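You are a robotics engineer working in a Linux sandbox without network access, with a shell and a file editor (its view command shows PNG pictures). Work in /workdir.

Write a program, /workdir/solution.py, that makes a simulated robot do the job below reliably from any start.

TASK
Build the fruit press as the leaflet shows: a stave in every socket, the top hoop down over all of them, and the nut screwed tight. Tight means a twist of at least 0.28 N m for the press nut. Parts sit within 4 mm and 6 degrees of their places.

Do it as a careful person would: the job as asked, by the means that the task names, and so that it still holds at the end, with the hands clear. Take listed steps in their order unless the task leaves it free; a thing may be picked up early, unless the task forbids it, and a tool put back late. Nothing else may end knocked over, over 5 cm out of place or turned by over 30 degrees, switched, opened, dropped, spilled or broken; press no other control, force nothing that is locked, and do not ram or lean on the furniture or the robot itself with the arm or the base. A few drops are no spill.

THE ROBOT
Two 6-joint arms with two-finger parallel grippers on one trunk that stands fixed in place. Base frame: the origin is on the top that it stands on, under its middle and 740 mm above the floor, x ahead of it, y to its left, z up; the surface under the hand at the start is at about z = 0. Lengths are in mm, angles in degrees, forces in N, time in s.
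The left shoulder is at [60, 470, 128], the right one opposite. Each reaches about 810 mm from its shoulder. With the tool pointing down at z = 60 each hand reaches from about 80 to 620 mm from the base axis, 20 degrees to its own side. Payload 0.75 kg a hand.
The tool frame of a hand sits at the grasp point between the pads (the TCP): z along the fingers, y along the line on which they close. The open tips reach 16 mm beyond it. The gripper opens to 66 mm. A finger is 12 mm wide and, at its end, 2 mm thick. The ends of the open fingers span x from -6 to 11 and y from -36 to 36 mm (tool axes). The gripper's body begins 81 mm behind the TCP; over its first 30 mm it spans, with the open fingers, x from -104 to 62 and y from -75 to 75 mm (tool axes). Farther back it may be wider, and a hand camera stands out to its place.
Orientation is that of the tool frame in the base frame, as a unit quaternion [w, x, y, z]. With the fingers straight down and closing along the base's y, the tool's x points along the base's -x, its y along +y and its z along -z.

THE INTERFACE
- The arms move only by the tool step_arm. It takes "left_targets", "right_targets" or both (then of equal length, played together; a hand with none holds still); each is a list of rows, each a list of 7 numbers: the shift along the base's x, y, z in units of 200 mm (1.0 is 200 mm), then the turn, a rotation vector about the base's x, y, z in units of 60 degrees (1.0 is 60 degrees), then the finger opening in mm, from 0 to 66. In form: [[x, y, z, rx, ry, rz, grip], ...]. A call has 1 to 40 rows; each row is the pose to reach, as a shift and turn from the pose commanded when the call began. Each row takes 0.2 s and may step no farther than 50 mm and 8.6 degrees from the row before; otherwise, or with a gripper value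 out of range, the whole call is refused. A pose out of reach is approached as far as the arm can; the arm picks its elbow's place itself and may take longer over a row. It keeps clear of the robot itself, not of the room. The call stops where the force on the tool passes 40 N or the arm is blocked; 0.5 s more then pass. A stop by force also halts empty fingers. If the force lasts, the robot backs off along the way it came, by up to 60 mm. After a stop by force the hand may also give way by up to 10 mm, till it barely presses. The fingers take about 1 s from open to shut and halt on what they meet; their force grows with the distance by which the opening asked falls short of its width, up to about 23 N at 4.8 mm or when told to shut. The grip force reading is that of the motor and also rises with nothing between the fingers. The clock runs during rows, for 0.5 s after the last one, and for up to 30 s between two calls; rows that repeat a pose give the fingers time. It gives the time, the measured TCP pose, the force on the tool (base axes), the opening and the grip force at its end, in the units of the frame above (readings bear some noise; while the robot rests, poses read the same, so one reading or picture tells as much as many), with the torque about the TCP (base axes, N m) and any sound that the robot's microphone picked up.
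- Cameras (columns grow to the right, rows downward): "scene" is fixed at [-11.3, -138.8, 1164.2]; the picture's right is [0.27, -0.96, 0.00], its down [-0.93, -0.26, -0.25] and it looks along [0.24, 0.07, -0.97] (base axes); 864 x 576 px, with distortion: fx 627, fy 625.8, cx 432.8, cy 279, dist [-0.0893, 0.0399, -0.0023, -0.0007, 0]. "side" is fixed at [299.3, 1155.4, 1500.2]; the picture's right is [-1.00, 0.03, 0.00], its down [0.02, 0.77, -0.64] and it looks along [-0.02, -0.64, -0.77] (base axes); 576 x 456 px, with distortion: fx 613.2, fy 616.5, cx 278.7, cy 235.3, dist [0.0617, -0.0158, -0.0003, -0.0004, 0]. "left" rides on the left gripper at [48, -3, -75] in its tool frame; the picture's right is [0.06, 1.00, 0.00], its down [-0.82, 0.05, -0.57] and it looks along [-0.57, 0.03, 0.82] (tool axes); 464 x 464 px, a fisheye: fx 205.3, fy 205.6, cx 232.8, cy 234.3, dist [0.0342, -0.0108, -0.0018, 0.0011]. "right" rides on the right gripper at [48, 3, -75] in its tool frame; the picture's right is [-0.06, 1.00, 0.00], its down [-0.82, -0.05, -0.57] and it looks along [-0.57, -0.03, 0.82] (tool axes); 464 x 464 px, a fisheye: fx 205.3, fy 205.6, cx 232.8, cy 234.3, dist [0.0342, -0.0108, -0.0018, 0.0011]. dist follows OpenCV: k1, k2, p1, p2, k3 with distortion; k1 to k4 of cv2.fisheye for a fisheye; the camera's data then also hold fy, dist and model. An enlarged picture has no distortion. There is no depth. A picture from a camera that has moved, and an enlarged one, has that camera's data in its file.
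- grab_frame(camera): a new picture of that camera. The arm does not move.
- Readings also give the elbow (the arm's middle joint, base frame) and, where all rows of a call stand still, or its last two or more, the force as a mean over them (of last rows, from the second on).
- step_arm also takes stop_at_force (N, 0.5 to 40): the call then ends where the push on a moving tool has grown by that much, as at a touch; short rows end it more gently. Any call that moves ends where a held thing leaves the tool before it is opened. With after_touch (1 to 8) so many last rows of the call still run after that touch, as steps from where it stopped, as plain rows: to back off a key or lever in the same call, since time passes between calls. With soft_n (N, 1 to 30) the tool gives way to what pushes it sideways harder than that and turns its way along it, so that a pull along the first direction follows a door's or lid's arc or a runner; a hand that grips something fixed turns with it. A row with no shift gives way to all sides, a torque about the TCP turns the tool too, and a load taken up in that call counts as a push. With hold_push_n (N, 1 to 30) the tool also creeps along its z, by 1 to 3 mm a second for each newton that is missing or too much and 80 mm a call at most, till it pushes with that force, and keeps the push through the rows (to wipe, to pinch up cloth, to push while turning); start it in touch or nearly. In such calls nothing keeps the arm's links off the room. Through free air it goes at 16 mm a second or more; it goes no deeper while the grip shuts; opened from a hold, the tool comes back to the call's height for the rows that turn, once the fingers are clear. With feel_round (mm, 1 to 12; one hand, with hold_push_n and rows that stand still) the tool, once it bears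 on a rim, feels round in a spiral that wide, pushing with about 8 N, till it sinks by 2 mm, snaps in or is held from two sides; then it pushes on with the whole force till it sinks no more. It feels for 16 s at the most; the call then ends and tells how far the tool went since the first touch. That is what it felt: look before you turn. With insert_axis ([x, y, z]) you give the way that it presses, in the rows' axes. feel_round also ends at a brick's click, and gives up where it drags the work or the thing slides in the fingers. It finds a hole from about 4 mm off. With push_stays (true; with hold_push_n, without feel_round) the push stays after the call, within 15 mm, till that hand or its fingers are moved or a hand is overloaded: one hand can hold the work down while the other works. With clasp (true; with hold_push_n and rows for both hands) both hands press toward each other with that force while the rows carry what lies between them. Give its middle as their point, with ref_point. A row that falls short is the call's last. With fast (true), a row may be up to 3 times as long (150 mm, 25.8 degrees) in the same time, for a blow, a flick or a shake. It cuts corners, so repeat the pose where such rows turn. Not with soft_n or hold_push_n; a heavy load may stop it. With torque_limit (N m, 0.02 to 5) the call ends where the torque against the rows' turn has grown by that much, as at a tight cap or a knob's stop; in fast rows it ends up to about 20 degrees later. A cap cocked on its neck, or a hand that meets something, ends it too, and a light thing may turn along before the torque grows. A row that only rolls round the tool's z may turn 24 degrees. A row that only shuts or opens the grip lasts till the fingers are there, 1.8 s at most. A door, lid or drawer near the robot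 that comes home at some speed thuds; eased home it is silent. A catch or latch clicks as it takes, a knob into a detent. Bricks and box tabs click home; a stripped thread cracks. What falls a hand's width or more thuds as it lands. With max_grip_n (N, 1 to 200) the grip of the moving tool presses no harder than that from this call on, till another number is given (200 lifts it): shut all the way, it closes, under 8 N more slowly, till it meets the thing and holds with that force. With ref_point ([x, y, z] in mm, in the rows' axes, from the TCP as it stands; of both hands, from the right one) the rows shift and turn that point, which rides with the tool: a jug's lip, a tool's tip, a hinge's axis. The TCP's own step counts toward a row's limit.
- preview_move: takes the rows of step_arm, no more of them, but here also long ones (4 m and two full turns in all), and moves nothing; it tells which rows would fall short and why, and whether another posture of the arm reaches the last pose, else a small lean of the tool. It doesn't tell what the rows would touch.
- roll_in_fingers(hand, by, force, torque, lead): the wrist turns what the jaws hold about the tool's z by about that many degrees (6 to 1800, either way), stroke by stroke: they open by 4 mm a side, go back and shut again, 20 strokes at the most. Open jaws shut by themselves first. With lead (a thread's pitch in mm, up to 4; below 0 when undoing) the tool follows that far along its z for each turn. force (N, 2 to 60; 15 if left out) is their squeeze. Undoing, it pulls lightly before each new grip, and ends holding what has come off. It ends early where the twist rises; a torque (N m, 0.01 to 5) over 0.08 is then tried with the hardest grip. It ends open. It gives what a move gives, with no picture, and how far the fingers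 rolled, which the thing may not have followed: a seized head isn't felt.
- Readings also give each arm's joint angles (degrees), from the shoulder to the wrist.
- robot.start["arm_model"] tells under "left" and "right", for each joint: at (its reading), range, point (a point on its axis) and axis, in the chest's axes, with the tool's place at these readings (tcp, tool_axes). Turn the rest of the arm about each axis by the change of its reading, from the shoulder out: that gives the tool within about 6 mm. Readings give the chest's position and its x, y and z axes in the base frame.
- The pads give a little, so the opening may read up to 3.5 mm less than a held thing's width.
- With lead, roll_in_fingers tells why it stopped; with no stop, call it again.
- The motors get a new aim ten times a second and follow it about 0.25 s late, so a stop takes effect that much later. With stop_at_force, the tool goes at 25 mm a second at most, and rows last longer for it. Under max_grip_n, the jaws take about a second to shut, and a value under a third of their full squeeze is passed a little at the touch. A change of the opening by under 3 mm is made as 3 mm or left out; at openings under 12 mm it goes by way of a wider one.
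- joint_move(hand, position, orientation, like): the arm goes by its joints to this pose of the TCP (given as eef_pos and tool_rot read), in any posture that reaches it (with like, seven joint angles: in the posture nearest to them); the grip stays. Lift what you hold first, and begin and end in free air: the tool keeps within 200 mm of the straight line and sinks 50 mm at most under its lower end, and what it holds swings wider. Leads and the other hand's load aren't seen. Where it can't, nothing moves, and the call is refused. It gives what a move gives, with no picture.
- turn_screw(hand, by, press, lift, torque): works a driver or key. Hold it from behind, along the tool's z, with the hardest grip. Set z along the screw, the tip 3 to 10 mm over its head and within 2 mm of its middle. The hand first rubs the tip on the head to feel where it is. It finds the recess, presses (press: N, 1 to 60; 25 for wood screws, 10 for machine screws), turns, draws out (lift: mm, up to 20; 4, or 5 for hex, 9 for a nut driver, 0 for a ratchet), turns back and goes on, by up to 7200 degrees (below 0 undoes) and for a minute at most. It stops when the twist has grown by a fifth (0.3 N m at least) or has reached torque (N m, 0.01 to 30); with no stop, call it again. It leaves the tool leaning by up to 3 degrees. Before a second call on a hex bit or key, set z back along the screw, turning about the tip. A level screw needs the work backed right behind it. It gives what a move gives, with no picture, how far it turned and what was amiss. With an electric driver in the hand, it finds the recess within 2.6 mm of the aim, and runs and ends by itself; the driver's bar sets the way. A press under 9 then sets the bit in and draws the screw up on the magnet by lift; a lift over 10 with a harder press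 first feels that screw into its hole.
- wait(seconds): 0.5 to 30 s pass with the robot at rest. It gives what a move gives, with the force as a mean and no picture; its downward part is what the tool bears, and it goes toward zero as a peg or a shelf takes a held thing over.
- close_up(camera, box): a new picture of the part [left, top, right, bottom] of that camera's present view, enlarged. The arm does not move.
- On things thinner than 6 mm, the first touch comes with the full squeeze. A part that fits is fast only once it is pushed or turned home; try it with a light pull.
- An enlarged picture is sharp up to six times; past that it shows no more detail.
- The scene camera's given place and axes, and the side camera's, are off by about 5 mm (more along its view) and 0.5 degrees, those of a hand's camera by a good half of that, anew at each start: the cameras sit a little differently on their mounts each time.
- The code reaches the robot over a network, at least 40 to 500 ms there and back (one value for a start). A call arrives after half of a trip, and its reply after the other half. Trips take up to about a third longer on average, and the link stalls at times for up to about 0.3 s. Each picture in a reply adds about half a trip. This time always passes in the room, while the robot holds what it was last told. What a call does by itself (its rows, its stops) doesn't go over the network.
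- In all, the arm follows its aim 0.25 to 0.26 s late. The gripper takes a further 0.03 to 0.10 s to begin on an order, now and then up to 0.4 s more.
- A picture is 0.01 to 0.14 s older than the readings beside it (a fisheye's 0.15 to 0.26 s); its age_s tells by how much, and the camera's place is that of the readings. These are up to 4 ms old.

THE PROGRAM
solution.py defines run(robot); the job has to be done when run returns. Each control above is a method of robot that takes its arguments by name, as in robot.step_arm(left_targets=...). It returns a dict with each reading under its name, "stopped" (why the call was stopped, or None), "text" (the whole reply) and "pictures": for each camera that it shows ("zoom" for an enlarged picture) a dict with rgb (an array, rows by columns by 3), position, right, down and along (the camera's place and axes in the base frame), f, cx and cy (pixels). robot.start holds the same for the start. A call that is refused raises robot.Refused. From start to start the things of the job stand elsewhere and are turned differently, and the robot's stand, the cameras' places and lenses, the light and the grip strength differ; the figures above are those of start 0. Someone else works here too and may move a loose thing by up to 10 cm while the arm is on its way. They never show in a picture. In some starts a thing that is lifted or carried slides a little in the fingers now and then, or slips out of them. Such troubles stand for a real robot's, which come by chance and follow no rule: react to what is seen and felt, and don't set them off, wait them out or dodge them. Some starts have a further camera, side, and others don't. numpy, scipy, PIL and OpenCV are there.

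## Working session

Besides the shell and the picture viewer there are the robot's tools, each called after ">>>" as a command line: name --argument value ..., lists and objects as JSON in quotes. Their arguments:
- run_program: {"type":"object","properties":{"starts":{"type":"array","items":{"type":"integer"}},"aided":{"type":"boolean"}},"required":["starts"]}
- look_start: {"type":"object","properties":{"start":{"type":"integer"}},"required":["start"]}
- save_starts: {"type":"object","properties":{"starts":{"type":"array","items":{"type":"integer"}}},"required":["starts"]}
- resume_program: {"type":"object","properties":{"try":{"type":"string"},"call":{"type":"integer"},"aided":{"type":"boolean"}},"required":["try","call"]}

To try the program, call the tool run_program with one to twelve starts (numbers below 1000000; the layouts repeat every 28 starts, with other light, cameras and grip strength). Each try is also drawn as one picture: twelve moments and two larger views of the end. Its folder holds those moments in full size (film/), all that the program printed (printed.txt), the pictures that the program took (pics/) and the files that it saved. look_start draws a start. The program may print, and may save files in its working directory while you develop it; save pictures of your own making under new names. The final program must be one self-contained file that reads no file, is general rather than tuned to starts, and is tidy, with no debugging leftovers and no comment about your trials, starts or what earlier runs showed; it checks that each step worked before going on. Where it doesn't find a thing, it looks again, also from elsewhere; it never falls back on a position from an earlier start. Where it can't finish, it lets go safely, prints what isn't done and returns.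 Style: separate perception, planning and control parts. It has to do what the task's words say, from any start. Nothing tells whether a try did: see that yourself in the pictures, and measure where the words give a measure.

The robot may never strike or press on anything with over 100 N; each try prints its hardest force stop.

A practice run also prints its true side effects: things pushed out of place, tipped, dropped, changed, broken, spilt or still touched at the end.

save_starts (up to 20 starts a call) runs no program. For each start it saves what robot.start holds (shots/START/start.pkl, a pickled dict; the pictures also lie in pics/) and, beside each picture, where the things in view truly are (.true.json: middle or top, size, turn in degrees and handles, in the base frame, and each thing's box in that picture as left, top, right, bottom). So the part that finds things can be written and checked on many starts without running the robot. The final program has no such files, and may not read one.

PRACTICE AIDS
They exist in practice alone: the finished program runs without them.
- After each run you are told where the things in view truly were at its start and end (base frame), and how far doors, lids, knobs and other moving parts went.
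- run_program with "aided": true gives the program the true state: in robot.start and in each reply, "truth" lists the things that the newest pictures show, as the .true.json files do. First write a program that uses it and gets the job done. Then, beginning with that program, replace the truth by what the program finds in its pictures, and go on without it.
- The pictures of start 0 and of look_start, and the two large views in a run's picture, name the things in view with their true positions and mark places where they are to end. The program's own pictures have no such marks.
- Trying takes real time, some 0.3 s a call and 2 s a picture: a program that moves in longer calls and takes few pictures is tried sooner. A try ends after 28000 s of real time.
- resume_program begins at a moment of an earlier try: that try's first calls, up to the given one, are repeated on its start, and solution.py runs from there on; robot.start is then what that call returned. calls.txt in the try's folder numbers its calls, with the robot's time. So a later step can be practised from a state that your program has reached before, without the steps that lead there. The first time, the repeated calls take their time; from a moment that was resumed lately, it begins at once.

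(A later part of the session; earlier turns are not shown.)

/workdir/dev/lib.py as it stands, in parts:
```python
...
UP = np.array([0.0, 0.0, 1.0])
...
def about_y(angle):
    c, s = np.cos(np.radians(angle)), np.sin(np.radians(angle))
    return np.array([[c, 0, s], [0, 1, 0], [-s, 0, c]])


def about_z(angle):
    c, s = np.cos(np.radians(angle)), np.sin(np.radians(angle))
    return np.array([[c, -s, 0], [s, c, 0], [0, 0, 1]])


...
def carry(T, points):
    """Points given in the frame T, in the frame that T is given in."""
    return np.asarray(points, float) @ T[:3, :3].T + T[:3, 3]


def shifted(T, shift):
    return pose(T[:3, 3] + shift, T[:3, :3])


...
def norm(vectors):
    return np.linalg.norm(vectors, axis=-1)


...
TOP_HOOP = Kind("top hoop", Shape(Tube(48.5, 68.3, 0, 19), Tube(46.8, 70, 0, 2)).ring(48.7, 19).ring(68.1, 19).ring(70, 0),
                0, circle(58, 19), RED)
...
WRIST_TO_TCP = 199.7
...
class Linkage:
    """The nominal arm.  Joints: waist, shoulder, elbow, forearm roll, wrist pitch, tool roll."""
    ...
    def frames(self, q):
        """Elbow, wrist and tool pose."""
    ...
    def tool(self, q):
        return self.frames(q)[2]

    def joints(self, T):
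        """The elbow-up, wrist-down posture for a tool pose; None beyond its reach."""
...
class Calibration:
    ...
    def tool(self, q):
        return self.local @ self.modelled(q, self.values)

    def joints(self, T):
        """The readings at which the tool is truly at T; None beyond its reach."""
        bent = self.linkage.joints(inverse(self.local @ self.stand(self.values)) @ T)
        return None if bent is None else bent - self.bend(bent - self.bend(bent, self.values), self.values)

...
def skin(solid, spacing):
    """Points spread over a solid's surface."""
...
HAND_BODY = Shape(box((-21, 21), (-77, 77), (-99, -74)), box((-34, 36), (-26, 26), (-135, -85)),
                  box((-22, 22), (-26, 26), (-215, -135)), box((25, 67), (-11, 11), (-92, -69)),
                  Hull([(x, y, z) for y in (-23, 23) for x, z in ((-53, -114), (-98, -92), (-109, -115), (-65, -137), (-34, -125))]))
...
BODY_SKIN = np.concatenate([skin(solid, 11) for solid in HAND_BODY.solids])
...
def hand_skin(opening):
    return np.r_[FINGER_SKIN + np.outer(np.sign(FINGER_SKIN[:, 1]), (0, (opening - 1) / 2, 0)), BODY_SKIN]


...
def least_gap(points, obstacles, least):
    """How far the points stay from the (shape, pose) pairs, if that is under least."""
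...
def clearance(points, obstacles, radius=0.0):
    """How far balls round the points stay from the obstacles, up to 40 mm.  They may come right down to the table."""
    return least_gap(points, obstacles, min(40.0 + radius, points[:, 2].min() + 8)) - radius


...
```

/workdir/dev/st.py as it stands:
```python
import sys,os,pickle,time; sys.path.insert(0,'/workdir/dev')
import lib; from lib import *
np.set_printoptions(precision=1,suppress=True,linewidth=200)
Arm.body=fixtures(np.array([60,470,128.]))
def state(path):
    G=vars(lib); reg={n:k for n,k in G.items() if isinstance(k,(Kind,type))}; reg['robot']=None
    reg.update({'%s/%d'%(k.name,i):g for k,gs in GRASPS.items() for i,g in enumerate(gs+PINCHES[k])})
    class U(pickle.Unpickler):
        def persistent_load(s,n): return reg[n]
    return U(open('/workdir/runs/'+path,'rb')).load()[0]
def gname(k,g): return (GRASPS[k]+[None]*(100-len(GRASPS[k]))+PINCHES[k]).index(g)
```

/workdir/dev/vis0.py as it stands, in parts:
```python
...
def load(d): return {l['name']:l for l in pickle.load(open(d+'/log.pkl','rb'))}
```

```bash
cd /workdir/dev; export OMP_NUM_THREADS=1 PYTHONPATH=/workdir/dev:$PYTHONPATH; grep -n "nut" ../runs/029_start52/log.txt | head -5 | cut -c1-200; cat > /tmp/t.py <<'E'
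from st import *
M=pickle.load(open('/workdir/runs/029_start44/moves.pkl','rb'))
b=state('029_start44/state_352.pkl'); w=b.world; arm=b.arms[0]
th=[t for t in w.things if t.kind is TOP_HOOP][0]
for m in M:
    if 750<m[-1]<790:
        q=m[6]; print(m[0],m[1],m[2],m[3],m[5],q,m[-1])
        T=arm.calibration.tool(q); e,wr,_=arm.linkage.frames(q)
        fore=np.linspace(e,carry(T,UP*-WRIST_TO_TCP),20)
        print('    tool',T[:3,3],'elbow',e,'wrist',fore[-1],'hand',[round(clearance(carry(T,hand_skin(20)),[o])) for o in w.fixed],'fore',[round(clearance(fore,[o],35)) for o in w.fixed])
print(b.arms[1].q,b.arms[1].tool[:3,3])
E
python3 /tmp/t.py; ls ../runs/029_start44/film
```

```text
35:   #22 candidates press nut [(209, 712, 119), (193, 649, 22), (153, 706, 90), (177, -673, 119), (160, 649, 95)] 1.6s
37:  FOUND press nut [209.  710.9   0. ] yaw 121 lean 0
794:MOVE press nut left grasp 8 cost 1.8 drop 0  from [209.  710.9   0. ] to [  0.   0. 179.] (0.3s)
799:SETBACK the press nut has moved c704 persist/advance/take/approach/close_in
803:MOVE press nut left grasp 3 cost 2.1 drop 0  from [199.5 670.3   7.9] to [  0.   0. 179.] (0.3s)
left 25 True [-60.8  12.7  83.8  -2.4  82.9 -10.6] [-87.1  48.7  52.1  11.   40.  -22.7] [-87.   48.9  51.4  11.1  40.4 -22.6] 751.9
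    tool [ 116.1 -215.2   72.9] elbow [ 73.7 204.9 280.2] wrist [ 82.3 -91.  225.5] hand [40, 40, 40, 40] fore [40, 40, 40, 40]
left 3 True [-87.   48.8  51.6  11.2  40.4 -22.7] [-87.   49.5  55.7  11.   36.1 -23.7] [-87.   49.3  55.7  10.4  36.1 -23.2] 755.8
    tool [ 111.6 -210.    44.8] elbow [ 73.9 203.7 278. ] wrist [ 82.  -86.7 199. ] hand [35, 35, 35, 35] fore [40, 40, 40, 40]
left 4 True [-87.   49.3  55.7  10.4  36.1 -23.2] [-86.9  51.1  56.7  11.8  33.6 -24.7] [-86.9  51.2  56.6  11.5  33.6 -24.4] 757.9
    tool [ 113.  -210.    22.3] elbow [ 74.7 199.1 269.4] wrist [ 82.7 -87.1 176.7] hand [12, 12, 12, 12] fore [40, 40, 40, 40]
left 1 True [-86.9  51.1  56.9  11.5  33.5 -24.5] [-86.9  51.2  56.9  11.8  33.4 -24.7] [-86.9  51.2  56.7  11.6  33.5 -24.5] 760.1
    tool [ 113.3 -209.5   21. ] elbow [ 74.7 199.  269.3] wrist [ 82.8 -86.9 175.7] hand [11, 11, 11, 11] fore [40, 40, 40, 40]
left 6 True [-87.   51.2  56.8  12.1  33.5 -24.5] [-87.   48.8  55.   10.8  37.5 -22.9] [-87.   49.4  54.7  10.9  37.9 -22.2] 764.1
    tool [ 113.7 -208.9   47.6] elbow [ 73.9 203.6 277.7] wrist [ 82.1 -88.  203.4] hand [38, 38, 38, 38] fore [40, 40, 40, 40]
left 6 False [-87.4  42.9  35.8   8.   58.1 -17. ] [-85.3  40.6  35.7   6.1  60.2 -14.3] [-85.6  41.4  37.4   6.6  59.  -14.7] 773.5
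    tool [ 130.5 -198.2  222.2] elbow [ 78.6 227.2 313.2] wrist [ 96.7 -68.3 370.1] hand [40, 40, 40, 40] fore [40, 40, 40, 40]
left 37 True [-85.6  41.5  37.4   6.6  59.1 -14.7] [ 18.9  33.3  86.2 -49.6  60.1  99.7] [ 18.3  33.9  87.3 -48.2  58.5  99.7] 784.6
    tool [574.4 509.3  32.9] elbow [266.  538.1 343.7] wrist [512.2 615.1 190.5] hand [23, 23, 23, 23] fore [40, 40, 40, 40]
left 3 False [ 18.4  33.9  87.3 -48.9  59.2  99.8] [ 18.8  36.2  87.1 -51.3  57.5 102.9] [ 19.   35.4  86.7 -51.4  58.3 102.3] 787.7
    tool [580.2 511.6  27.4] elbow [270.7 542.6 337.6] wrist [513.  621.9 179.7] hand [18, 18, 18, 18] fore [40, 40, 40, 40]
[  0.7 -54.5 119.6  -0.3 110.1   0.6] [ 140.7 -468.7  281. ]
00_0s.png
01_34s.png
02_90s.png
03_149s.png
04_226s.png
05_364s.png
06_509s.png
07_791s.png
08_892s.png
09_1045s.png
10_1300s.png
11_1483s.png
```

```bash
cd /workdir/dev; export OMP_NUM_THREADS=1 PYTHONPATH=/workdir/dev:$PYTHONPATH; cat > /tmp/t.py <<'E'
from st import *
import glob
for f in sorted(glob.glob('/workdir/runs/02[159]*/moves.pkl')):
    M=pickle.load(open(f,'rb')); q=np.array([m[6] for m in M]); i=np.argsort(q[:,2])[:6]
    print(f.split('/')[3],q[i,2],q[i,1],'wrist min',np.sort(q[:,4])[:3])
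E
python3 /tmp/t.py; cd ..; sed -n 535,560p runs/029_start39/log.txt | tr -s ' '| cut -c1-200;  sed -n 440,462p runs/029_start46/log.txt | tr -s ' '| cut -c1-200; cat /tmp/d1.txt | tail -9
```

```text
021_start29 [36.3 36.7 38.2 38.4 38.5 38.5] [35.1 33.9 33.4 37.7 34.7 34.3] wrist min [33.2 33.4 33.8]
021_start31 [30.1 30.8 33.4 36.5 37.4 37.4] [42.7 43.7 43.1 35.5 39.5 33.8] wrist min [35.7 35.7 38.4]
021_start32 [33.9 34.6 35.1 35.2 35.2 35.7] [34.4 45.9 34.8 39.4 36.9 36.4] wrist min [23.4 27.4 40.4]
025_start34 [34.5 34.7 36.  36.4 37.5 42.7] [37.3 34.6 34.6 36.  37.2 33.8] wrist min [30.6 31.3 31.4]
025_start37 [32.6 35.5 35.8 35.8 37.6 37.8] [37.8 45.  35.2 55.1 34.2 41.1] wrist min [47.  47.2 47.8]
025_start38 [32.6 33.1 33.5 36.4 37.4 38.1] [35.9 36.6 39.3 40.1 38.6 43.9] wrist min [25.4 26.8 26.9]
025_start41 [32.8 33.1 35.2 37.9 40.1 44.9] [36.1 34.5 34.8 38.  37.5 28.8] wrist min [29.3 30.3 32.3]
029_start33 [32.7 37.5 42.4 43.3 44.4 45.6] [36.6 35.1 33.  37.7 30.6 50.3] wrist min [19.5 19.7 19.7]
029_start39 [31.3 31.6 31.6 31.8 31.9 32.5] [39.  38.5 39.  37.  38.7 39.2] wrist min [31.7 36.4 37.3]
029_start44 [28.1 36.8 37.3 37.4 40.6 46. ] [39.8 36.1 34.7 41.4 49.7 49.6] wrist min [30.5 30.6 30.6]
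029_start46 [37.  38.3 39.  39.6 40.7 40.8] [35.2 38.6 33.1 33.5 36.9 37.8] wrist min [33.1 33.1 33.2]
029_start50 [32.2 34.7 36.  38.2 39.4 40. ] [39.6 35.  35.1 37.9 33.  33.8] wrist min [33.4 34.4 34.6]
029_start51 [30.3 32.9 36.6 37.1 37.3 38.2] [43.2 36.9 32.5 38.9 43.1 37.9] wrist min [39.3 39.7 43.6]
029_start52 [33.4 33.9 36.3 36.6 36.7 38.9] [38.4 51.4 35.4 52.1 43.3 42.3] wrist min [39.7 40.2 40.4]
029_start55 [34.6 34.6 35.7 37.5 37.9 38.3] [36.5 38.  37.1 33.1 38.3 34. ] wrist min [28.6 29.2 33.2]
 grip r [ -3.8 -0.6 163.1] lean 9.6 w47.9 c426 t790 +1 
 slide r [ -2.9 -1.9 187.1] lean 9.5 w47.9 c427 t792 +1 [ 0. -0.1 0. -0.9 0.9 0.1]
 #176 BLOCK 0.97 n172 [-0.2 -0.3 0.2 1.2 -0.4 3.8]
 MISFIT press block 0.84 [ 0.5 -0.3 -179.8 1.2 -0.4 3.8]
CHECKPOINT call 428
MOVE washer left grasp 4 cost 6.1 drop 12 from [192.1 421.6 0. ] to [ 0. 0. 158.] (0.7s)
 go r [-173.3 -444.9 280.3] lean 6.1 w47.9 c429 t804 +1 
 go l [-120.7 439.4 69.8] lean 20.1 w17.9 c430 t810 +1 
 grip l [-118.1 439. 69.8] lean 19.9 w61.6 c431 t812 +1 
 #177 WASHER 0.97 n159 [ 0.5 0.4 -0. 0.9 1.3 7.5]
 ! step_arm None | left hand out of reach, approached as far as the arm can: row 2 (row 2: the arm would meet the robot's body; short by 11.0 mm and 1.0 degrees) left joints allow a turn about the too
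SETBACK the left arm was stopped: out of reach c433 close_in/slide/follow/follow/follow
 go l [-174.3 489.6 285.4] lean 6.8 w62.2 c435 t820 +2 
 #178 NUT 0.92 n268 [ 0.1 0.1 -0. -0. -0.1 -1.6]
 #179 WASHER 0.96 n164 [ -0.2 0.1 0. -0.8 -1.3 -10.1]
CHECKPOINT call 438
MOVE washer left grasp 1 cost 6.6 drop 12 from [193. 422.9 7.5] to [ 0. 0. 158.] (0.8s)
 go l [-115.1 436.8 73. ] lean 15.8 w62.2 c439 t826 +1 
 grip l [-115.4 435.8 72.8] lean 15.9 w62.2 c440 t827 +1 
 #180 WASHER 0.90 n142 [0. 0. 0. 0.4 0.2 0.1]
 slide l [-112.9 437.2 46.7] lean 15.8 w62.2 c442 t828 +1 [-0.3 -0.2 0.1 -1.1 2.8 -1. ]
 slide l [-113.6 439.7 26. ] lean 15.6 w62.2 c443 t830 +1 [ 0.1 -0.1 -0.2 -0.3 0.6 -0.2]
 #181 WASHER 0.91 n140 [-0. -0. -0. -0. 0.3 0.3]
 trim l [-113.8 441.1 24.1] lean 15.9 w62.2 c445 t832 +1 [-0.3 -0.3 0.1 -0.2 -0.7 -0.1]
 grip l [-113.9 440.7 24.1] lean 15.9 w37.0 c446 t833 +1 
 slide l [-119.9 442.7 38.7] lean 1.3 w36.7 c447 t835 +1 [-0.2 -0.6 0.1 -0.2 -0.1 1.1]
 slide r [ -0.3 -0.7 135.1] lean 0.2 w19.7 c348 t733 +1 [ 0.2 0.1 -0. 0.3 0.6 -2.3]
 grip r [ 30.1 -50.8 157.4] lean 9.6 w27.9 c349 t734 +1 
 slide r [ 29.6 -49.8 182.6] lean 9.6 w27.9 c350 t736 +1 [-0.1 -0. -0.4 0.4 -0.8 -1.1]
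 #153 TOP_HOOP 0.95 n227 [-0.2 0.3 -0. -0.1 -0.4 0.5]
 MISFIT top hoop 0.13 [ -0.4 0.2 -60. -0.1 -0.4 0.5]
CHECKPOINT call 351
MOVE press plate right grasp 3 cost 7.6 drop 66 from [ 189.9 -361.7 0. ] to [ 0. 0. 55.] (2.6s)
 go r [-124. -388.8 81.1] lean 20.0 w27.9 c352 t749 +1 
 grip r [-124.2 -388.7 80.7] lean 20.1 w65.8 c353 t750 +1 
 #154 PLATE 0.94 n358 [-0.1 -0.6 -0. 7.5 -0.6 6.2]
 ! step_arm None | right hand out of reach, approached as far as the arm can: row 3 (row 3: the arm would meet the robot's body; short by 4.0 mm and 0.0 degrees) right joints allow a turn about the to
SETBACK the right arm was stopped: out of reach c355 close_in/slide/follow/follow/follow
 go r [-177.5 -495.7 284.2] lean 8.3 w65.8 c357 t762 +2 
 #155 PLATE 0.93 n395 [ 0.5 0.5 0. -7.4 0.5 -12. ]
 #156 BLOCK 0.92 n205 [ 0.2 -0.1 -0. -0.1 0.1 -5. ]
 #157 BLOCK 0.94 n232 [ 0.3 -0.4 0. 0.1 -0.1 -7. ]
 #158 NUT 0.89 n259 [ 0.2 -0.2 -0. -0. -0. 0.3]
 #159 WASHER 0.92 n159 [ 0.1 -0. 0. -0.1 -0. -1.3]
CHECKPOINT call 363
MOVE press plate right grasp 4 cost 8.8 drop 72 from [ 197.4 -362.3 6.2] to [ 0. 0. 55.] (2.4s)
 go r [-120.7 -377.5 87.3] lean 31.7 w65.8 c364 t773 +1 
 grip r [-123.6 -374.6 87.1] lean 31.8 w65.8 c365 t775 +1 
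 #160 PLATE 0.95 n366 [ 0.6 0.5 0. -4.7 6.3 -0.9]
111 27 ['press nut->[ 69. 274.]', 'press block->[ 337. -152.]', 'press block->[ 472. -337.]'] OK relay(press block) 147s
112 0 ['washer->[157. 158.]', 'washer->[106. 158.]', 'press nut->[363. 407.]'] OK  121s
113 1 ['washer->[221. 432.]', 'press nut->[322. 463.]', 'press nut->[338. 505.]'] OK  106s
114 2 ['press nut->[ 80. 325.]', 'lower hoop->[549. 402.]', 'press block->[ 270. -269.]'] OK  111s
115 3 ['washer->[411.  81.]', 'press nut->[273. 339.]', 'top hoop->[ 265. -523.]'] OK  108s
116 4 ['press block->[ 113. -308.]', 'press nut->[180. 340.]', 'press nut->[224. 287.]'] OK  91s
117 5 ['press nut->[458. 356.]', 'press block->[ 105. -280.]', 'lower hoop->[511. 217.]'] OK relay(press nut) 110s
118 6 ['washer->[534. 248.]', 'press block->[ 116. -303.]', 'press plate->[339. -91.]'] OK SHOVE 129s
119 7 ['press block->[ 123. -201.]', 'strainer disc->[491.  -9.]', 'press nut->[185. 254.]'] OK  98s
```

```bash
cd /workdir/dev; export OMP_NUM_THREADS=1 PYTHONPATH=/workdir/dev:$PYTHONPATH; cat > /tmp/t.py <<'E'
from st import *
import glob
def info(arm,u,tag):
    e,wr,T=arm.linkage.frames(u); sh=arm.linkage.shoulder
    P=carry(T,BODY_SKIN); R=about_z(u[0])
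    loc=lambda p:(p-sh)@R
    ax=np.linspace(sh,sh+R@about_y(u[1])@(0,0,300),30)
    d=norm(P[:,None]-ax[None]); i=np.unravel_index(d.argmin(),d.shape)
    print(tag,u,'wrist',loc(wr),'tool',loc(T[:3,3]),'to upper %.0f'%d.min(),BODY_SKIN[i[0]],i[1],'body %.0f'%least_gap(P,arm.body,99),'wrist-sh %.0f'%norm(wr-sh))
for run,st_,k,t0,t1 in (('029_start39','state_428.pkl',0,805,836),('029_start46','state_351.pkl',1,745,790)):
    b=state(run+'/'+st_); arm=b.arms[k]; M=pickle.load(open('/workdir/runs/%s/moves.pkl'%run,'rb'))
    for m in M:
        if t0<m[-1]<t1 and m[0]==arm.hand:
            info(arm,m[4],'from'); info(arm,m[7],'  to')
    print()
rows=[]
for f in sorted(glob.glob('/workdir/runs/02[159]*/moves.pkl')):
    for m in pickle.load(open(f,'rb')):
        if m[7][2]>145: rows.append((m[7][2],m[0],m[7],f.split('/')[3]))
for r in sorted(rows,key=lambda r:-r[0])[:30]: info(b.arms[r[1]=='right'],r[2],r[3][-2:])
E
python3 /tmp/t.py
```

```text
from [ -0.  -55.  119.9   0.1 110.1  -0.5] wrist [ 60.4  -0.  348.6] tool [ 78.    0.3 149.7] to upper 177 [ 67.    2.2 -69. ] 11 body 99 wrist-sh 354
  to [ -32.6  -18.5  146.     8.7   70.9 -156.3] wrist [199.8   0.  120.8] tool [137.9  28.4 -66.9] to upper 96 [-98.  23. -92.] 3 body 45 wrist-sh 233
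from [ -32.6  -18.9  145.2    9.    70.5 -156.4] wrist [201.4   0.  125.4] tool [144.9  29.3 -63.8] to upper 100 [-98.  23. -92.] 3 body 48 wrist-sh 237
  to [ -0.1 -55.1 119.3  -0.1 109.9   0.1] wrist [ 58.4   0.  351.3] tool [ 78.8  -0.3 152.6] to upper 179 [ 67.    2.2 -69. ] 11 body 99 wrist-sh 356
from [ -0.1 -55.1 119.3  -0.1 109.9   0.1] wrist [ 58.4   0.  351.3] tool [ 78.8  -0.3 152.6] to upper 179 [ 67.    2.2 -69. ] 11 body 99 wrist-sh 356
  to [-19.  -19.  144.3  -2.2  70.8  -2.3] wrist [204.1  -0.  129.8] tool [148.6  -7.2 -62. ] to upper 105 [ 67.  11. -69.] 0 body 51 wrist-sh 242
from [-19.4 -19.2 143.7  -2.   71.2  -2.8] wrist [205.3   0.  132.9] tool [151.1  -6.7 -59.2] to upper 108 [ 67.  11. -69.] 0 body 53 wrist-sh 245
  to [-18.2 -14.5 147.1  -2.   63.4  -1.6] wrist [203.8  -0.  102.3] tool [148.9  -6.3 -89.6] to upper 103 [ 67.  11. -69.] 0 body 51 wrist-sh 228
from [-18.2 -14.5 147.1  -2.   63.4  -1.6] wrist [203.8  -0.  102.3] tool [148.9  -6.3 -89.6] to upper 103 [ 67.  11. -69.] 0 body 51 wrist-sh 228
  to [-17.8 -10.9 149.1  -2.3  57.5  -1.2] wrist [202.  -0.  82.] tool [ 147.8   -6.7 -110.1] to upper 105 [ 67.  11. -69.] 0 body 42 wrist-sh 218
from [-17.8 -10.9 149.1  -2.3  57.5  -1.2] wrist [202.  -0.  82.] tool [ 147.8   -6.7 -110.1] to upper 105 [ 67.  11. -69.] 0 body 42 wrist-sh 218
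  to [-17.8 -10.3 149.1  -1.8  57.2  -1.2] wrist [202.8  -0.   80.1] tool [ 147.7   -5.3 -111.8] to upper 106 [ 67.  11. -69.] 0 body 42 wrist-sh 218
from [-17.8 -10.6 148.6  -1.8  57.7  -1.3] wrist [204.7   0.   83.1] tool [ 150.7   -5.4 -109.1] to upper 107 [ 67.  11. -69.] 0 body 45 wrist-sh 221
  to [-17.8 -17.  145.2  -1.7  67.1  -1.3] wrist [205.3  -0.  118.8] tool [152.7  -5.4 -73.8] to upper 106 [ 67.  11. -69.] 0 body 54 wrist-sh 237

from [60.8 30.2 54.3 -7.6 86.7 26.4] wrist [501.4   0.  257.6] tool [531.7 -26.4  62. ] to upper 317 [  22.  -26. -215.] 29 body 99 wrist-sh 564
  to [  21.1  -22.5  146.4   17.7   67.9 -127.3] wrist [189.7   0.  133. ] tool [153.9  56.1 -55.3] to upper 95 [-21.   77.  -75.7] 0 body 40 wrist-sh 232
from [  20.8  -20.   147.1   17.9   63.1 -129.2] wrist [192.9  -0.  121.5] tool [162.7  54.9 -68.1] to upper 99 [-21.   77.  -75.7] 0 body 46 wrist-sh 228
  to [ -0.2 -55.9 119.4  -0.1 109.9   0.1] wrist [ 53.5  -0.  351.6] tool [ 76.4  -0.4 153.3] to upper 179 [ 67.    2.2 -69. ] 11 body 99 wrist-sh 356
from [ -0.2 -55.9 119.4  -0.1 109.9   0.1] wrist [ 53.5  -0.  351.6] tool [ 76.4  -0.4 153.3] to upper 179 [ 67.    2.2 -69. ] 11 body 99 wrist-sh 356
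  to [ 72.1 -14.4 141.9 -29.4  75.6 139.9] wrist [221.5   0.  123.1] tool [158.6 -94.9 -41. ] to upper 117 [-21. -77. -74.] 0 body 61 wrist-sh 253
from [ 73.6 -14.6 141.1 -29.4  75.8 140.8] wrist [223.8  -0.  126.9] tool [162.7 -95.1 -37.8] to upper 120 [-21. -77. -74.] 0 body 65 wrist-sh 257
  to [ 71.  -10.1 144.1 -27.4  69.  139.9] wrist [222.1   0.   97.3] tool [158.4 -85.9 -71.4] to upper 112 [-21. -77. -74.] 0 body 58 wrist-sh 242
from [ 71.  -10.1 144.1 -27.4  69.  139.9] wrist [222.1   0.   97.3] tool [158.4 -85.9 -71.4] to upper 112 [-21. -77. -74.] 0 body 58 wrist-sh 242
  to [ 70.3  -6.1 145.8 -29.2  64.2 143.8] wrist [221.6  -0.   75.8] tool [158.2 -87.8 -92. ] to upper 113 [-21. -77. -74.] 0 body 52 wrist-sh 234
from [ 70.3  -6.1 145.8 -29.2  64.2 143.8] wrist [221.6  -0.   75.8] tool [158.2 -87.8 -92. ] to upper 113 [-21. -77. -74.] 0 body 52 wrist-sh 234
  to [ 70.   -5.4 145.8 -29.2  63.8 142.8] wrist [222.6   0.   72.9] tool [158.  -87.6 -94.5] to upper 113 [-21. -77. -74.] 0 body 52 wrist-sh 234
from [ 70.   -5.4 145.8 -29.2  63.8 142.8] wrist [222.6   0.   72.9] tool [158.  -87.6 -94.5] to upper 113 [-21. -77. -74.] 0 body 52 wrist-sh 234
  to [ 69.9  -6.4 145.8 -29.2  63.7 143.8] wrist [221.3  -0.   76.9] tool [160.3 -87.4 -92. ] to upper 114 [-21. -77. -74.] 0 body 53 wrist-sh 234
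from [ 70.2  -5.8 145.  -29.2  64.  143.9] wrist [225.3   0.   77.3] tool [163.7 -87.6 -91.3] to upper 118 [-21. -77. -74.] 0 body 55 wrist-sh 238
  to [ 70.2 -12.  141.5 -27.3  72.2 140.3] wrist [227.8  -0.  115.1] tool [167.6 -87.2 -54.1] to upper 121 [-21. -77. -74.] 0 body 68 wrist-sh 255

31 [ 89.4 -36.2 160.   -1.9  46.6  -6.8] wrist [120.6  -0.  110.9] tool [154.1  -4.8 -85.9] to upper 72 [ 67.  11. -92.] 0 body 20 wrist-sh 164
50 [ 96.  -28.1 158.  -20.1  34.   41.9] wrist [141.9   0.  100.6] tool [201.6 -38.5 -86.1] to upper 115 [ 67. -11. -92.] 0 body 52 wrist-sh 174
50 [ 96.  -27.8 158.  -20.1  33.5  41.2] wrist [142.4  -0.   99.8] tool [202.9 -37.9 -86.7] to upper 116 [ 67. -11. -92.] 0 body 53 wrist-sh 174
31 [ 89.6 -39.7 156.8  -2.   53.1  -6.6] wrist [121.6  -0.  132.4] tool [155.4  -5.5 -64.4] to upper 74 [ 67.  11. -92.] 0 body 21 wrist-sh 180
29 [ 19.4 -21.6 156.8  -1.4  34.8   5.7] wrist [156.7  -0.   88. ] tool [ 191.3   -2.9 -108.6] to upper 113 [ 67. -11. -92.] 0 body 46 wrist-sh 180
29 [ 19.  -21.1 156.8  -0.5  34.3   5.7] wrist [157.4  -0.   86.8] tool [ 192.2   -1.1 -109.8] to upper 114 [ 67. -11. -92.] 0 body 46 wrist-sh 180
32 [-47.8 -33.8 155.8 -21.1  53.5  90.5] wrist [137.4   0.  123.5] tool [158.4 -57.8 -66.5] to upper 75 [ 21. -77. -94.] 0 body 22 wrist-sh 185
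29 [133.3 -30.3 155.3 -42.1  64.8 114.8] wrist [146.3   0.  117.2] tool [ 139.1 -121.1  -41.5] to upper 82 [ 21. -77. -94.] 0 body 27 wrist-sh 187
50 [ 95.5 -32.3 155.2 -17.7  40.6  38.5] wrist [142.4  -0.  122.8] tool [202.4 -39.5 -63.5] to upper 114 [ 67. -11. -92.] 0 body 60 wrist-sh 188
29 [ 20.3 -26.1 154.7  -1.   41.3   6.7] wrist [156.3   0.  108.8] tool [191.7  -2.2 -87.8] to upper 109 [ 67. -11. -92.] 0 body 50 wrist-sh 190
31 [ 89.4 -42.4 154.1  -1.8  57.   -7.1] wrist [120.7   0.  150.8] tool [159.5  -5.1 -45. ] to upper 80 [ 67.   11.  -76.7] 0 body 25 wrist-sh 193
41 [-89.4 -20.7 153.6   0.5  47.7 -14.7] wrist [169.7  -0.   97.6] tool [ 167.5    1.3 -102.1] to upper 101 [ 67.  11. -92.] 0 body 38 wrist-sh 196
41 [-89.7 -19.9 153.6   0.5  47.8 -15.2] wrist [171.   -0.   95.2] tool [ 165.7    1.3 -104.4] to upper 101 [ 67.  11. -92.] 0 body 37 wrist-sh 196
41 [-89.7 -21.6 153.6   0.5  47.8 -15.2] wrist [168.2  -0.  100.1] tool [168.6   1.3 -99.6] to upper 101 [ 67.  11. -92.] 0 body 39 wrist-sh 196
32 [-46.9 -15.2 153.4 -21.4  49.6 125.7] wrist [179.4   0.   81.9] tool [ 160.4  -55.4 -109.1] to upper 93 [-21. -77. -99.] 0 body 30 wrist-sh 197
32 [-46.6 -14.6 153.4 -21.3  49.6 125.5] wrist [180.3   0.   79.7] tool [ 159.   -55.2 -111. ] to upper 93 [-21. -77. -99.] 0 body 29 wrist-sh 197
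32 [-46.2 -14.5 153.4 -21.4  49.5 125.7] wrist [180.4   0.   79.5] tool [ 159.3  -55.5 -111.2] to upper 93 [-21. -77. -99.] 0 body 29 wrist-sh 197
32 [-45.9 -14.4 153.4 -21.6  49.3 125.9] wrist [180.5   0.   79.2] tool [ 159.9  -55.6 -111.4] to upper 94 [-21. -77. -99.] 0 body 29 wrist-sh 197
32 [-45.7 -14.3 153.4 -21.7  49.1 126. ] wrist [180.6   0.   79.1] tool [ 160.4  -55.7 -111.6] to upper 94 [-21. -77. -99.] 0 body 29 wrist-sh 197
32 [-45.4 -14.3 153.4 -21.8  49.  126.1] wrist [180.7   0.   78.9] tool [ 160.7  -55.9 -111.8] to upper 94 [-21. -77. -99.] 0 body 30 wrist-sh 197
46 [-23.3 -18.9 153.2  -0.2  33.9   2.6] wrist [174.4  -0.   93.6] tool [ 215.2   -0.3 -101.9] to upper 133 [ 67.   -6.6 -92. ] 0 body 68 wrist-sh 198
46 [-23.5 -18.5 153.2  -0.2  33.6   2.3] wrist [174.9  -0.   92.7] tool [ 215.6   -0.3 -102.8] to upper 134 [ 67.   -6.6 -92. ] 0 body 68 wrist-sh 198
50 [ 94.6 -34.4 153.1 -16.1  43.1  34.9] wrist [143.3  -0.  137.4] tool [208.3 -37.9 -47.6] to upper 118 [ 67. -11. -92.] 0 body 65 wrist-sh 198
44 [-76.9 -19.5 153.   -2.4  46.5 -40.8] wrist [174.1   0.   96.6] tool [ 174.5   -6.  -103. ] to upper 115 [ 21.   77.  -90.7] 0 body 51 wrist-sh 199
44 [-76.4 -18.8 153.   -2.9  46.2 -40.6] wrist [175.3   0.   94.4] tool [ 174.3   -7.3 -105.2] to upper 115 [ 21.   77.  -90.7] 0 body 50 wrist-sh 199
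52 [-18.2 -14.8 152.7   1.1  56.6  -2.3] wrist [182.5   0.   82.6] tool [ 132.2    3.3 -110.6] to upper 89 [ 67.    3.7 -76.7] 0 body 28 wrist-sh 200
52 [-17.8 -13.9 152.7   1.1  56.3  -2.3] wrist [183.7  -0.   79.8] tool [ 131.7    3.2 -113. ] to upper 90 [ 67.    3.7 -76.7] 0 body 27 wrist-sh 200
52 [-17.6 -15.5 152.7   1.1  56.1  -2.1] wrist [181.3  -0.   85.1] tool [ 135.4    3.2 -109.2] to upper 90 [ 67.    3.7 -76.7] 0 body 29 wrist-sh 200
29 [ 19.9 -28.7 152.6  -0.6  44.7   6. ] wrist [157.5  -0.  124.7] tool [197.   -1.6 -71. ] to upper 113 [ 67. -11. -92.] 0 body 60 wrist-sh 201
31 [ 92.5 -42.6 152.6  -3.   60.5  -2.8] wrist [123.    0.  158.9] tool [156.2  -9.2 -37.8] to upper 80 [ 67.  11. -69.] 0 body 25 wrist-sh 201
```

```bash
cd /workdir/dev; export OMP_NUM_THREADS=1 PYTHONPATH=/workdir/dev:$PYTHONPATH; cat > /tmp/t.py <<'E'
from st import *
import glob
BL=skin(HAND_BODY.solids[4],6); RAIL=skin(HAND_BODY.solids[0],6); CAM=skin(HAND_BODY.solids[3],6)
L=Linkage([0,0,0])
def info(u,tag):
    e,wr,T=L.frames(u); R=about_z(u[0]); out=[]
    for S in (BL,RAIL,CAM):
        P=carry(T,S)@R; U=P@about_y(u[1])
        ax=np.linspace((0,0,0),(0,0,300),60); d=norm(U[:,None]-ax[None]).min(1); i=d.argmin()
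        out.append((d[i],P[i],U[i]))
    return out,tag,u
def pr(r): print(r[1],r[2],' | '.join('%.0f %s %s'%o for o in r[0][:2]))
for u,drop in (([-32.6,-18.9,145.2,9,70.5,-156.4],17),([20.8,-20,147.1,17.9,63.1,-129.2],24)):
    for d in (0,drop,drop+10): pr(info(L.joints(shifted(L.tool(np.array(u)),-UP*d)),'fail%d'%d))
rows=[]
for f in sorted(glob.glob('/workdir/runs/0[12]*/moves.pkl')):
    for m in pickle.load(open(f,'rb')):
        if m[7][2]>130: rows.append(info(m[7],f.split('/')[3]))
for k in (0,1):
    print(); [pr(r) for r in sorted(rows,key=lambda r:r[0][k][0])[:14]]
E
python3 /tmp/t.py
```

```text
fail0 [ -32.6  -18.9  145.2    9.    70.5 -156.4] 100 [78.1 39.  54.8] [91.7 39.  26.5] | 121 [113.1 -40.6  15.9] [112.2 -40.6 -21.6]
fail17 [ -32.6  -16.1  147.     9.3   66.  -157.2] 94 [78.1 39.  37.8] [85.5 39.  14.6] | 120 [113.1 -40.6  -1.1] [108.4 -40.6 -32.4]
fail27 [ -32.6  -14.3  147.9    9.5   63.3 -157.7] 91 [78.1 39.  27.8] [82.6 39.   7.7] | 121 [113.1 -40.6 -11.1] [106.9 -40.6 -38.6]
fail0 [  20.8  -20.   147.1   17.9   63.1 -129.2] 155 [123.   77.5  53.2] [133.7  77.5   7.9] | 99 [97.7 13.  11. ] [ 95.5  13.  -23.1]
fail24 [  20.8  -15.7  149.5   19.1   56.8 -131.6] 148 [125.   73.9  29.7] [128.4  73.9  -5.3] | 99 [ 97.7  13.  -13. ] [ 90.5  13.  -39. ]
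fail34 [  20.8  -13.7  150.4   19.8   54.  -132.8] 147 [125.   73.9  19.7] [126.1  73.9 -10.5] | 101 [ 99.3  10.  -12.5] [ 93.5  10.  -35.7]

029_start39 [ -32.6  -18.5  146.     8.7   70.9 -156.3] 96 [74.4 38.3 53.4] [87.5 38.3 27. ] | 117 [108.5 -41.4  13.8] [107.3 -41.4 -21.2]
021_start32 [-46.9 -15.2 153.4 -21.4  49.6 125.7] 147 [135.5 -53.   17.7] [135.4 -53.  -18.5] | 93 [ 90.6 -19.6  -9. ] [ 85.1 -19.6 -32.4]
021_start32 [-46.6 -14.6 153.4 -21.3  49.6 125.5] 147 [135.7 -53.1  16.1] [135.4 -53.1 -18.5] | 93 [ 90.5 -19.7 -10. ] [ 85.  -19.7 -32.4]
021_start32 [-46.2 -14.5 153.4 -21.4  49.5 125.7] 147 [135.9 -53.1  15.8] [135.5 -53.1 -18.6] | 93 [ 90.7 -19.8 -10.3] [ 85.2 -19.8 -32.7]
021_start32 [-45.9 -14.4 153.4 -21.6  49.3 125.9] 147 [136.1 -53.2  15.6] [135.7 -53.2 -18.8] | 94 [ 91.  -19.8 -10.7] [ 85.4 -19.8 -33. ]
021_start32 [-45.7 -14.3 153.4 -21.7  49.1 126. ] 147 [136.3 -53.2  15.3] [135.9 -53.2 -18.9] | 94 [ 91.2 -19.9 -11.1] [ 85.6 -19.9 -33.4]
021_start32 [-45.4 -14.3 153.4 -21.8  49.  126.1] 147 [136.5 -53.2  15.1] [136.  -53.2 -19. ] | 94 [ 91.5 -19.9 -11.4] [ 85.8 -19.9 -33.6]
021_start32 [-47.6 -19.3 151.3 -19.4  55.2 122.5] 151 [134.3 -59.7  36. ] [138.6 -59.7 -10.3] | 93 [ 90.1 -24.2  -4.7] [ 83.5 -24.2 -34.2]
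021_start32 [-47.8 -33.8 155.8 -21.1  53.5  90.5] 154 [128.9 -58.1  61.7] [141.5 -58.1 -20.4] | 75 [ 69.1 -26.1  15.1] [ 65.9 -26.1 -25.9]
029_start46 [  21.1  -22.5  146.4   17.7   67.9 -127.3] 156 [118.1  78.5  67.5] [134.9  78.5  17.1] | 96 [90.9 14.5 25.8] [ 93.8  14.5 -11. ]
021_start29 [133.3 -30.3 155.3 -42.1  64.8 114.8] 159 [119.3 -71.1  78.6] [142.7 -71.1   7.8] | 82 [ 66.6 -40.4  24.8] [ 70.  -40.4 -12.1]
029_start46 [ 70.3  -6.1 145.8 -29.2  64.2 143.8] 160 [128.5 -91.2  37.1] [131.7 -91.2  23.2] | 113 [109.7 -23.9 -15.7] [107.4 -23.9 -27.3]
029_start46 [ 69.9  -6.4 145.8 -29.2  63.7 143.8] 161 [128.8 -91.3  36.7] [132.1 -91.3  22.1] | 114 [110.5 -23.9 -16.1] [108.1 -23.9 -28.3]
021_start32 [-49.5 -23.8 148.  -17.6  62.9 118.5] 162 [134.8 -63.3  63.4] [148.9 -63.3   3.6] | 96 [ 92.1 -21.5  14.4] [ 90.  -21.5 -24. ]

021_start32 [-47.8 -33.8 155.8 -21.1  53.5  90.5] 154 [128.9 -58.1  61.7] [141.5 -58.1 -20.4] | 75 [ 69.1 -26.1  15.1] [ 65.9 -26.1 -25.9]
021_start29 [133.3 -30.3 155.3 -42.1  64.8 114.8] 159 [119.3 -71.1  78.6] [142.7 -71.1   7.8] | 82 [ 66.6 -40.4  24.8] [ 70.  -40.4 -12.1]
021_start32 [-46.6 -14.6 153.4 -21.3  49.6 125.5] 147 [135.7 -53.1  16.1] [135.4 -53.1 -18.5] | 93 [ 90.5 -19.7 -10. ] [ 85.  -19.7 -32.4]
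021_start32 [-46.9 -15.2 153.4 -21.4  49.6 125.7] 147 [135.5 -53.   17.7] [135.4 -53.  -18.5] | 93 [ 90.6 -19.6  -9. ] [ 85.1 -19.6 -32.4]
021_start32 [-46.2 -14.5 153.4 -21.4  49.5 125.7] 147 [135.9 -53.1  15.8] [135.5 -53.1 -18.6] | 93 [ 90.7 -19.8 -10.3] [ 85.2 -19.8 -32.7]
021_start32 [-47.6 -19.3 151.3 -19.4  55.2 122.5] 151 [134.3 -59.7  36. ] [138.6 -59.7 -10.3] | 93 [ 90.1 -24.2  -4.7] [ 83.5 -24.2 -34.2]
021_start32 [-45.9 -14.4 153.4 -21.6  49.3 125.9] 147 [136.1 -53.2  15.6] [135.7 -53.2 -18.8] | 94 [ 91.  -19.8 -10.7] [ 85.4 -19.8 -33. ]
021_start32 [-45.7 -14.3 153.4 -21.7  49.1 126. ] 147 [136.3 -53.2  15.3] [135.9 -53.2 -18.9] | 94 [ 91.2 -19.9 -11.1] [ 85.6 -19.9 -33.4]
021_start32 [-45.4 -14.3 153.4 -21.8  49.  126.1] 147 [136.5 -53.2  15.1] [136.  -53.2 -19. ] | 94 [ 91.5 -19.9 -11.4] [ 85.8 -19.9 -33.6]
029_start46 [  21.1  -22.5  146.4   17.7   67.9 -127.3] 156 [118.1  78.5  67.5] [134.9  78.5  17.1] | 96 [90.9 14.5 25.8] [ 93.8  14.5 -11. ]
021_start32 [-49.5 -23.8 148.  -17.6  62.9 118.5] 162 [134.8 -63.3  63.4] [148.9 -63.3   3.6] | 96 [ 92.1 -21.5  14.4] [ 90.  -21.5 -24. ]
021_start32 [-46.3 -22.4 148.8 -16.7  58.8 115.9] 162 [142.  -56.9  54.6] [152.1 -56.9  -3.5] | 99 [ 95.9 -22.8   4.1] [ 90.3 -22.8 -32.7]
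029_start46 [ 71.  -10.1 144.1 -27.4  69.  139.9] 165 [129.3 -91.3  57.8] [137.5 -91.3  34.2] | 112 [109.8 -23.4   6.1] [109.1 -23.4 -13.2]
029_start46 [ 70.3  -6.1 145.8 -29.2  64.2 143.8] 160 [128.5 -91.2  37.1] [131.7 -91.2  23.2] | 113 [109.7 -23.9 -15.7] [107.4 -23.9 -27.3]
```

```bash
cd /workdir; sed -n 372,500p runs/029_start33/log.txt | tr -s ' '| cut -c1-150 | grep -v "^ slide\|^ grip"
```

```text
 #140 STAVE 0.73 n156 [ 0.9 1.2 0.9 -0.4 1.9 0.3]
 see_load r [-46.5 -31.7 73.1] lean 0.3 w9.0 c315 t591 +2 [-6.4 1.8 -1.4 -0.5 0.2 1.9]
 go r [-46.9 -34.7 91.2] lean 0.0 w9.0 c316 t598 +1 
 #141 STAVE 0.73 n154 [ 1.1 0.6 0.1 0. 1.4 -0.6]
 #142 STAVE 0.82 n156 [ 0.4 -0.1 -0.3 1.1 -0.2 -0.2]
 see_load r [-45.7 -34.3 91. ] lean 0.4 w9.0 c318 t598 +2 [-6.3 1.4 -1.2 -0.5 -0.2 1.5]
 #143 other 0.80 n402 [ 0.1 0. -0.1 -0.3 0. 0.1]
 trim r [-44.1 -34.2 66.8] lean 1.1 w9.0 c326 t608 +5 [-0.3 -0.2 0.2 -1.5 1.1 0.7]
 peck=False r [-44.4 -30. 63.2] lean 1.3 w9.0 c327 t610 +7 
 #144 STAVE 0.57 n123 [-2.6 0.3 0.1 1.3 -0.5 0.3]
 #145 STAVE 0.52 n112 [-7. 0.7 -0.9 3.1 -3.7 1.2]
 see_load r [-43.7 -34.6 73.9] lean 1.9 w9.0 c330 t612 +2 [-8.4 3.1 -1.2 -0.7 -1.2 1.3]
 trim r [-47.4 -33.7 67. ] lean 1.0 w9.0 c336 t620 +5 [ 0.4 0.1 0.3 -0.3 0.6 0.5]
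 peck=False r [-49.9 -29.2 63. ] lean 1.0 w9.0 c337 t622 +7 
 #146 STAVE 0.78 n167 [-0.9 -2.1 0.1 0.8 1.1 0.3]
 see_load r [-47.3 -30. 73.7] lean 1.2 w9.0 c339 t623 +1 [-10.5 1.9 -1.5 -0.4 -0.4 1. ]
 trim r [-44.6 -35.1 66.6] lean 1.4 w9.0 c343 t628 +3 [-0.1 0.4 -0.6 0.1 0.2 0.9]
 peck=False r [-44.7 -33.1 63.1] lean 0.8 w9.0 c344 t630 +5 
 #147 STAVE 0.67 n145 [ 0.1 0.1 0.3 0.2 1.2 -0.3]
 #148 STAVE 0.74 n159 [-1. -0.8 0.1 0.5 0.9 -0.3]
 see_load r [-44.4 -34.4 72.6] lean 0.8 w9.0 c347 t632 +2 [-11.9 1.8 -1.6 -0.3 0.1 1. ]
 trim r [-44. -30.9 67.4] lean 1.6 w9.0 c353 t640 +5 [-0.4 0.4 0.3 -0.5 -0.5 0.1]
 peck=False r [-45.9 -28.3 62.9] lean 0.9 w9.0 c354 t642 +7 
 #149 STAVE 0.68 n146 [-1. -0.6 -0. 0.6 0.9 -0.3]
 #150 STAVE 0.71 n151 [-0.6 -0.2 -0. 0.4 1.3 0. ]
 see_load r [-46.8 -28.8 71.8] lean 0.6 w9.0 c357 t643 +2 [-12.7 1.9 -1.5 -0.3 1.4 1. ]
 go r [-48.1 -34.7 90.2] lean 0.3 w9.0 c358 t650 +1 
 #151 STAVE 0.71 n151 [-0.2 -0.6 0.1 1.1 -0.2 -0.4]
 #152 STAVE 0.77 n163 [-0.6 -0.9 -0.1 2. -1.5 -0.2]
 see_load r [-44.6 -37.2 90. ] lean 1.0 w9.0 c360 t650 +2 [-13.7 1.4 -1.6 -0.3 -0.4 0.7]
 #153 other 0.79 n322 [-0.1 0.1 0. -0.2 0. -0.5]
 trim r [-45.6 -32.9 67.7] lean 1.3 w8.8 c367 t659 +4 [-0.2 0.1 -0.1 0.1 -0.3 -0.2]
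 peck=False r [-48.2 -28.3 63.2] lean 1.4 w9.0 c368 t661 +6 
 #154 STAVE 0.77 n166 [-2.4 -1.2 0.2 1. 0.2 -0.3]
 see_load r [-47.8 -33.3 71.9] lean 1.4 w9.0 c370 t663 +1 [-16.6 1.8 -1.7 -0.3 -0.4 0.5]
 trim r [-41.9 -33.6 67.7] lean 1.3 w9.0 c373 t667 +2 [ 0. 0.3 0.2 -0.5 0.4 -0.2]
 peck=False r [-43.9 -29.7 63.1] lean 0.9 w9.0 c374 t669 +4 
 #155 STAVE 0.66 n141 [-1.8 -0.4 -0.1 0.8 0.9 -0.2]
 #156 STAVE 0.57 n109 [-5.6 2.1 -1.8 3.8 -5.6 1.2]
 see_load r [-44.7 -32.2 71.5] lean 1.3 w9.0 c377 t670 +2 [-18.4 2.4 -1.5 -0.4 0.3 0.6]
 trim r [-47.5 -30.4 67.8] lean 1.2 w9.0 c379 t674 +1 [-0. 0.1 0.1 0.3 0. -0.3]
 peck=False r [-49.3 -26.9 62.8] lean 1.2 w9.0 c380 t676 +3 
 #157 STAVE 0.61 n113 [-0.8 -2.5 -0.6 1.4 -0.3 0. ]
 #158 STAVE 0.74 n152 [-0.5 -1.3 0.4 -0.7 2.3 -0. ]
 see_load r [-49.7 -25.8 71.3] lean 0.7 w9.0 c383 t678 +2 [-19.7 1.6 -2.1 -0.3 2.9 0.4]
 trim r [-46.6 -36. 67.2] lean 1.5 w8.8 c388 t684 +4 [-0.2 0.3 0.1 -0.5 -0. 0.3]
 peck=False r [-49.3 -31.4 61. ] lean 1.4 w9.0 c389 t686 +6 
 #159 STAVE 0.83 n166 [-4.2 -3.1 0.3 -0.4 2.1 -0.5]
 see_load r [-46. -38.5 70.2] lean 4.1 w8.8 c391 t688 +1 [-25. 1.5 -2.4 -0.3 5. 0.5]
SETBACK the stave does not go in c391 fill/persist/advance/leave/insert
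 go r [-59.4 148.9 60.2] lean 0.5 w8.8 c393 t698 +1 
 #160 STAVE 0.96 n191 [-0.7 -0.4 0.2 0.5 -1.5 -0.4]
 see_load r [-58.1 146.3 59.8] lean 1.2 w8.8 c394 t698 +1 [-25.8 0.9 -2.7 -0.4 3.8 0.6]
 #161 EMPTY_RACK 0.93 n245 [ 0.1 0.4 0.3 -3.5 0.2 0.5]
 trim r [-64.8 149.8 36.4] lean 0.9 w8.8 c399 t704 +2 [-0.4 0.1 0.2 0.1 -0.5 0.5]
 peck=True r [-66.5 146.6 20.4] lean 0.9 w8.8 c400 t706 +4 
 #162 STAVE 0.82 n161 [ 0.4 0. 0.6 -0. -0.2 0.3]
 go r [-173.6 -352.5 281.3] lean 4.2 w17.8 c405 t718 +1 
 #163 TOP_HOOP 0.40 n156 [ 0.2 -0.5 -0. -7. -0.8 -7.1]
 #164 PLATE 0.94 n399 [ 0. -0.1 0. -0. 0. -3. ]
 #165 BLOCK 0.89 n224 [ 0.7 -0.6 0. -0. -0. -6.8]
 #166 BLOCK 0.82 n205 [ 0.1 -0. -0. 0. 0. -5.1]
 #167 NUT 0.94 n272 [-0.1 -0.2 -0. -0. -0. -2.6]
 #168 WASHER 0.99 n167 [-0.1 0. 0. 0.5 0.1 -3.2]
 #169 candidates top hoop [(341, 713, 0), (260, 692, 0), (54, 663, 0), (297, -606, 0), (90, 667, 0)] 0.9s
 #170 TOP_HOOP 0.25 n19 [ 0.1 0.1 -0. 0.7 -0.4 -0. ]
 #171 TOP_HOOP 0.24 n21 [-0. -0.1 -0. -0.3 -0.1 -0.4]
 #172 TOP_HOOP 0.28 n12 [-0.1 -0.1 0. -2. 0.6 0.2]
 #173 TOP_HOOP 0.38 n147 [ 0.2 0.3 0. 2.7 -4.3 3.2]
 #174 TOP_HOOP 0.10 n3 [-0.1 0.1 -0. 1.3 1.5 8.2]
 go r [ -53.5 -396.9 288.7] lean 0.1 w17.8 c419 t732 +1 
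 #175 other 0.70 n176 [-0.4 0.5 0.6 -0. 4. 0.5]
 #176 candidates top hoop [(308, -615, 0)] 0.2s
 #177 TOP_HOOP 0.98 n346 [-0.1 -0. 0. 0.2 1.9 4.1]
 FOUND top hoop [ 308.7 -612.9 0. ] yaw 0 lean 0
CHECKPOINT call 422
MOVE stave right grasp 4 cost 2.1 drop 0 from [250. 28.5 6.6] to [-46.6 -33.9 40. ] (1.0s)
 go r [-63.1 147.8 166. ] lean 10.3 w65.5 c423 t742 +1 
 #178 other 0.96 n384 [ 0.3 -0.3 -0.8 3.5 1.4 0.6]
 #179 STAVE 0.96 n179 [-0.6 0.3 -0.3 -1.8 -1.6 0.3]
 #180 STAVE 0.90 n162 [-0.1 0. 0.1 -0.2 -0.4 -0.2]
 trim r [-62.8 148.6 119. ] lean 9.8 w25.5 c429 t747 +0 [-0. -0.1 -0.2 -0.7 -0. -0.9]
 #181 STAVE 0.87 n147 [0.2 0. 0.1 0.1 0.6 0.1]
 see_load r [-64.3 149.5 42.5] lean 0.4 w9.0 c432 t751 +1 [ 0. -0.1 0.2 -0.2 0.3 0.8]
 go r [-46.2 -32.5 88.9] lean 0.1 w9.0 c433 t759 +1 
 #182 STAVE 0.73 n124 [1.1 1.2 0. 0.8 0.5 0.7]
 #183 STAVE 0.67 n113 [2. 2.1 0. 0.5 0.8 0.6]
 see_load r [-47.5 -30. 89.6] lean 1.7 w9.0 c435 t759 +2 [ 1.5 0.1 0. -0.3 0.2 0.1]
 #184 other 0.78 n554 [0.4 0. 0.2 0.6 0.7 0.9]
 trim r [-46. -33. 66.] lean 1.1 w9.0 c440 t767 +2 [-0.1 0. -0.1 0.1 0. 1.5]
 peck=True r [-48.7 -35.6 50.2] lean 1.4 w9.0 c441 t769 +4 
 #185 STAVE 0.90 n149 [-0.9 -0.1 -0.1 -0.6 -1.8 2.5]
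 MISFIT stave 0.55 [ 0.8 -0.5 -0.1 1.6 1.1 2.5]
CHECKPOINT call 445
```

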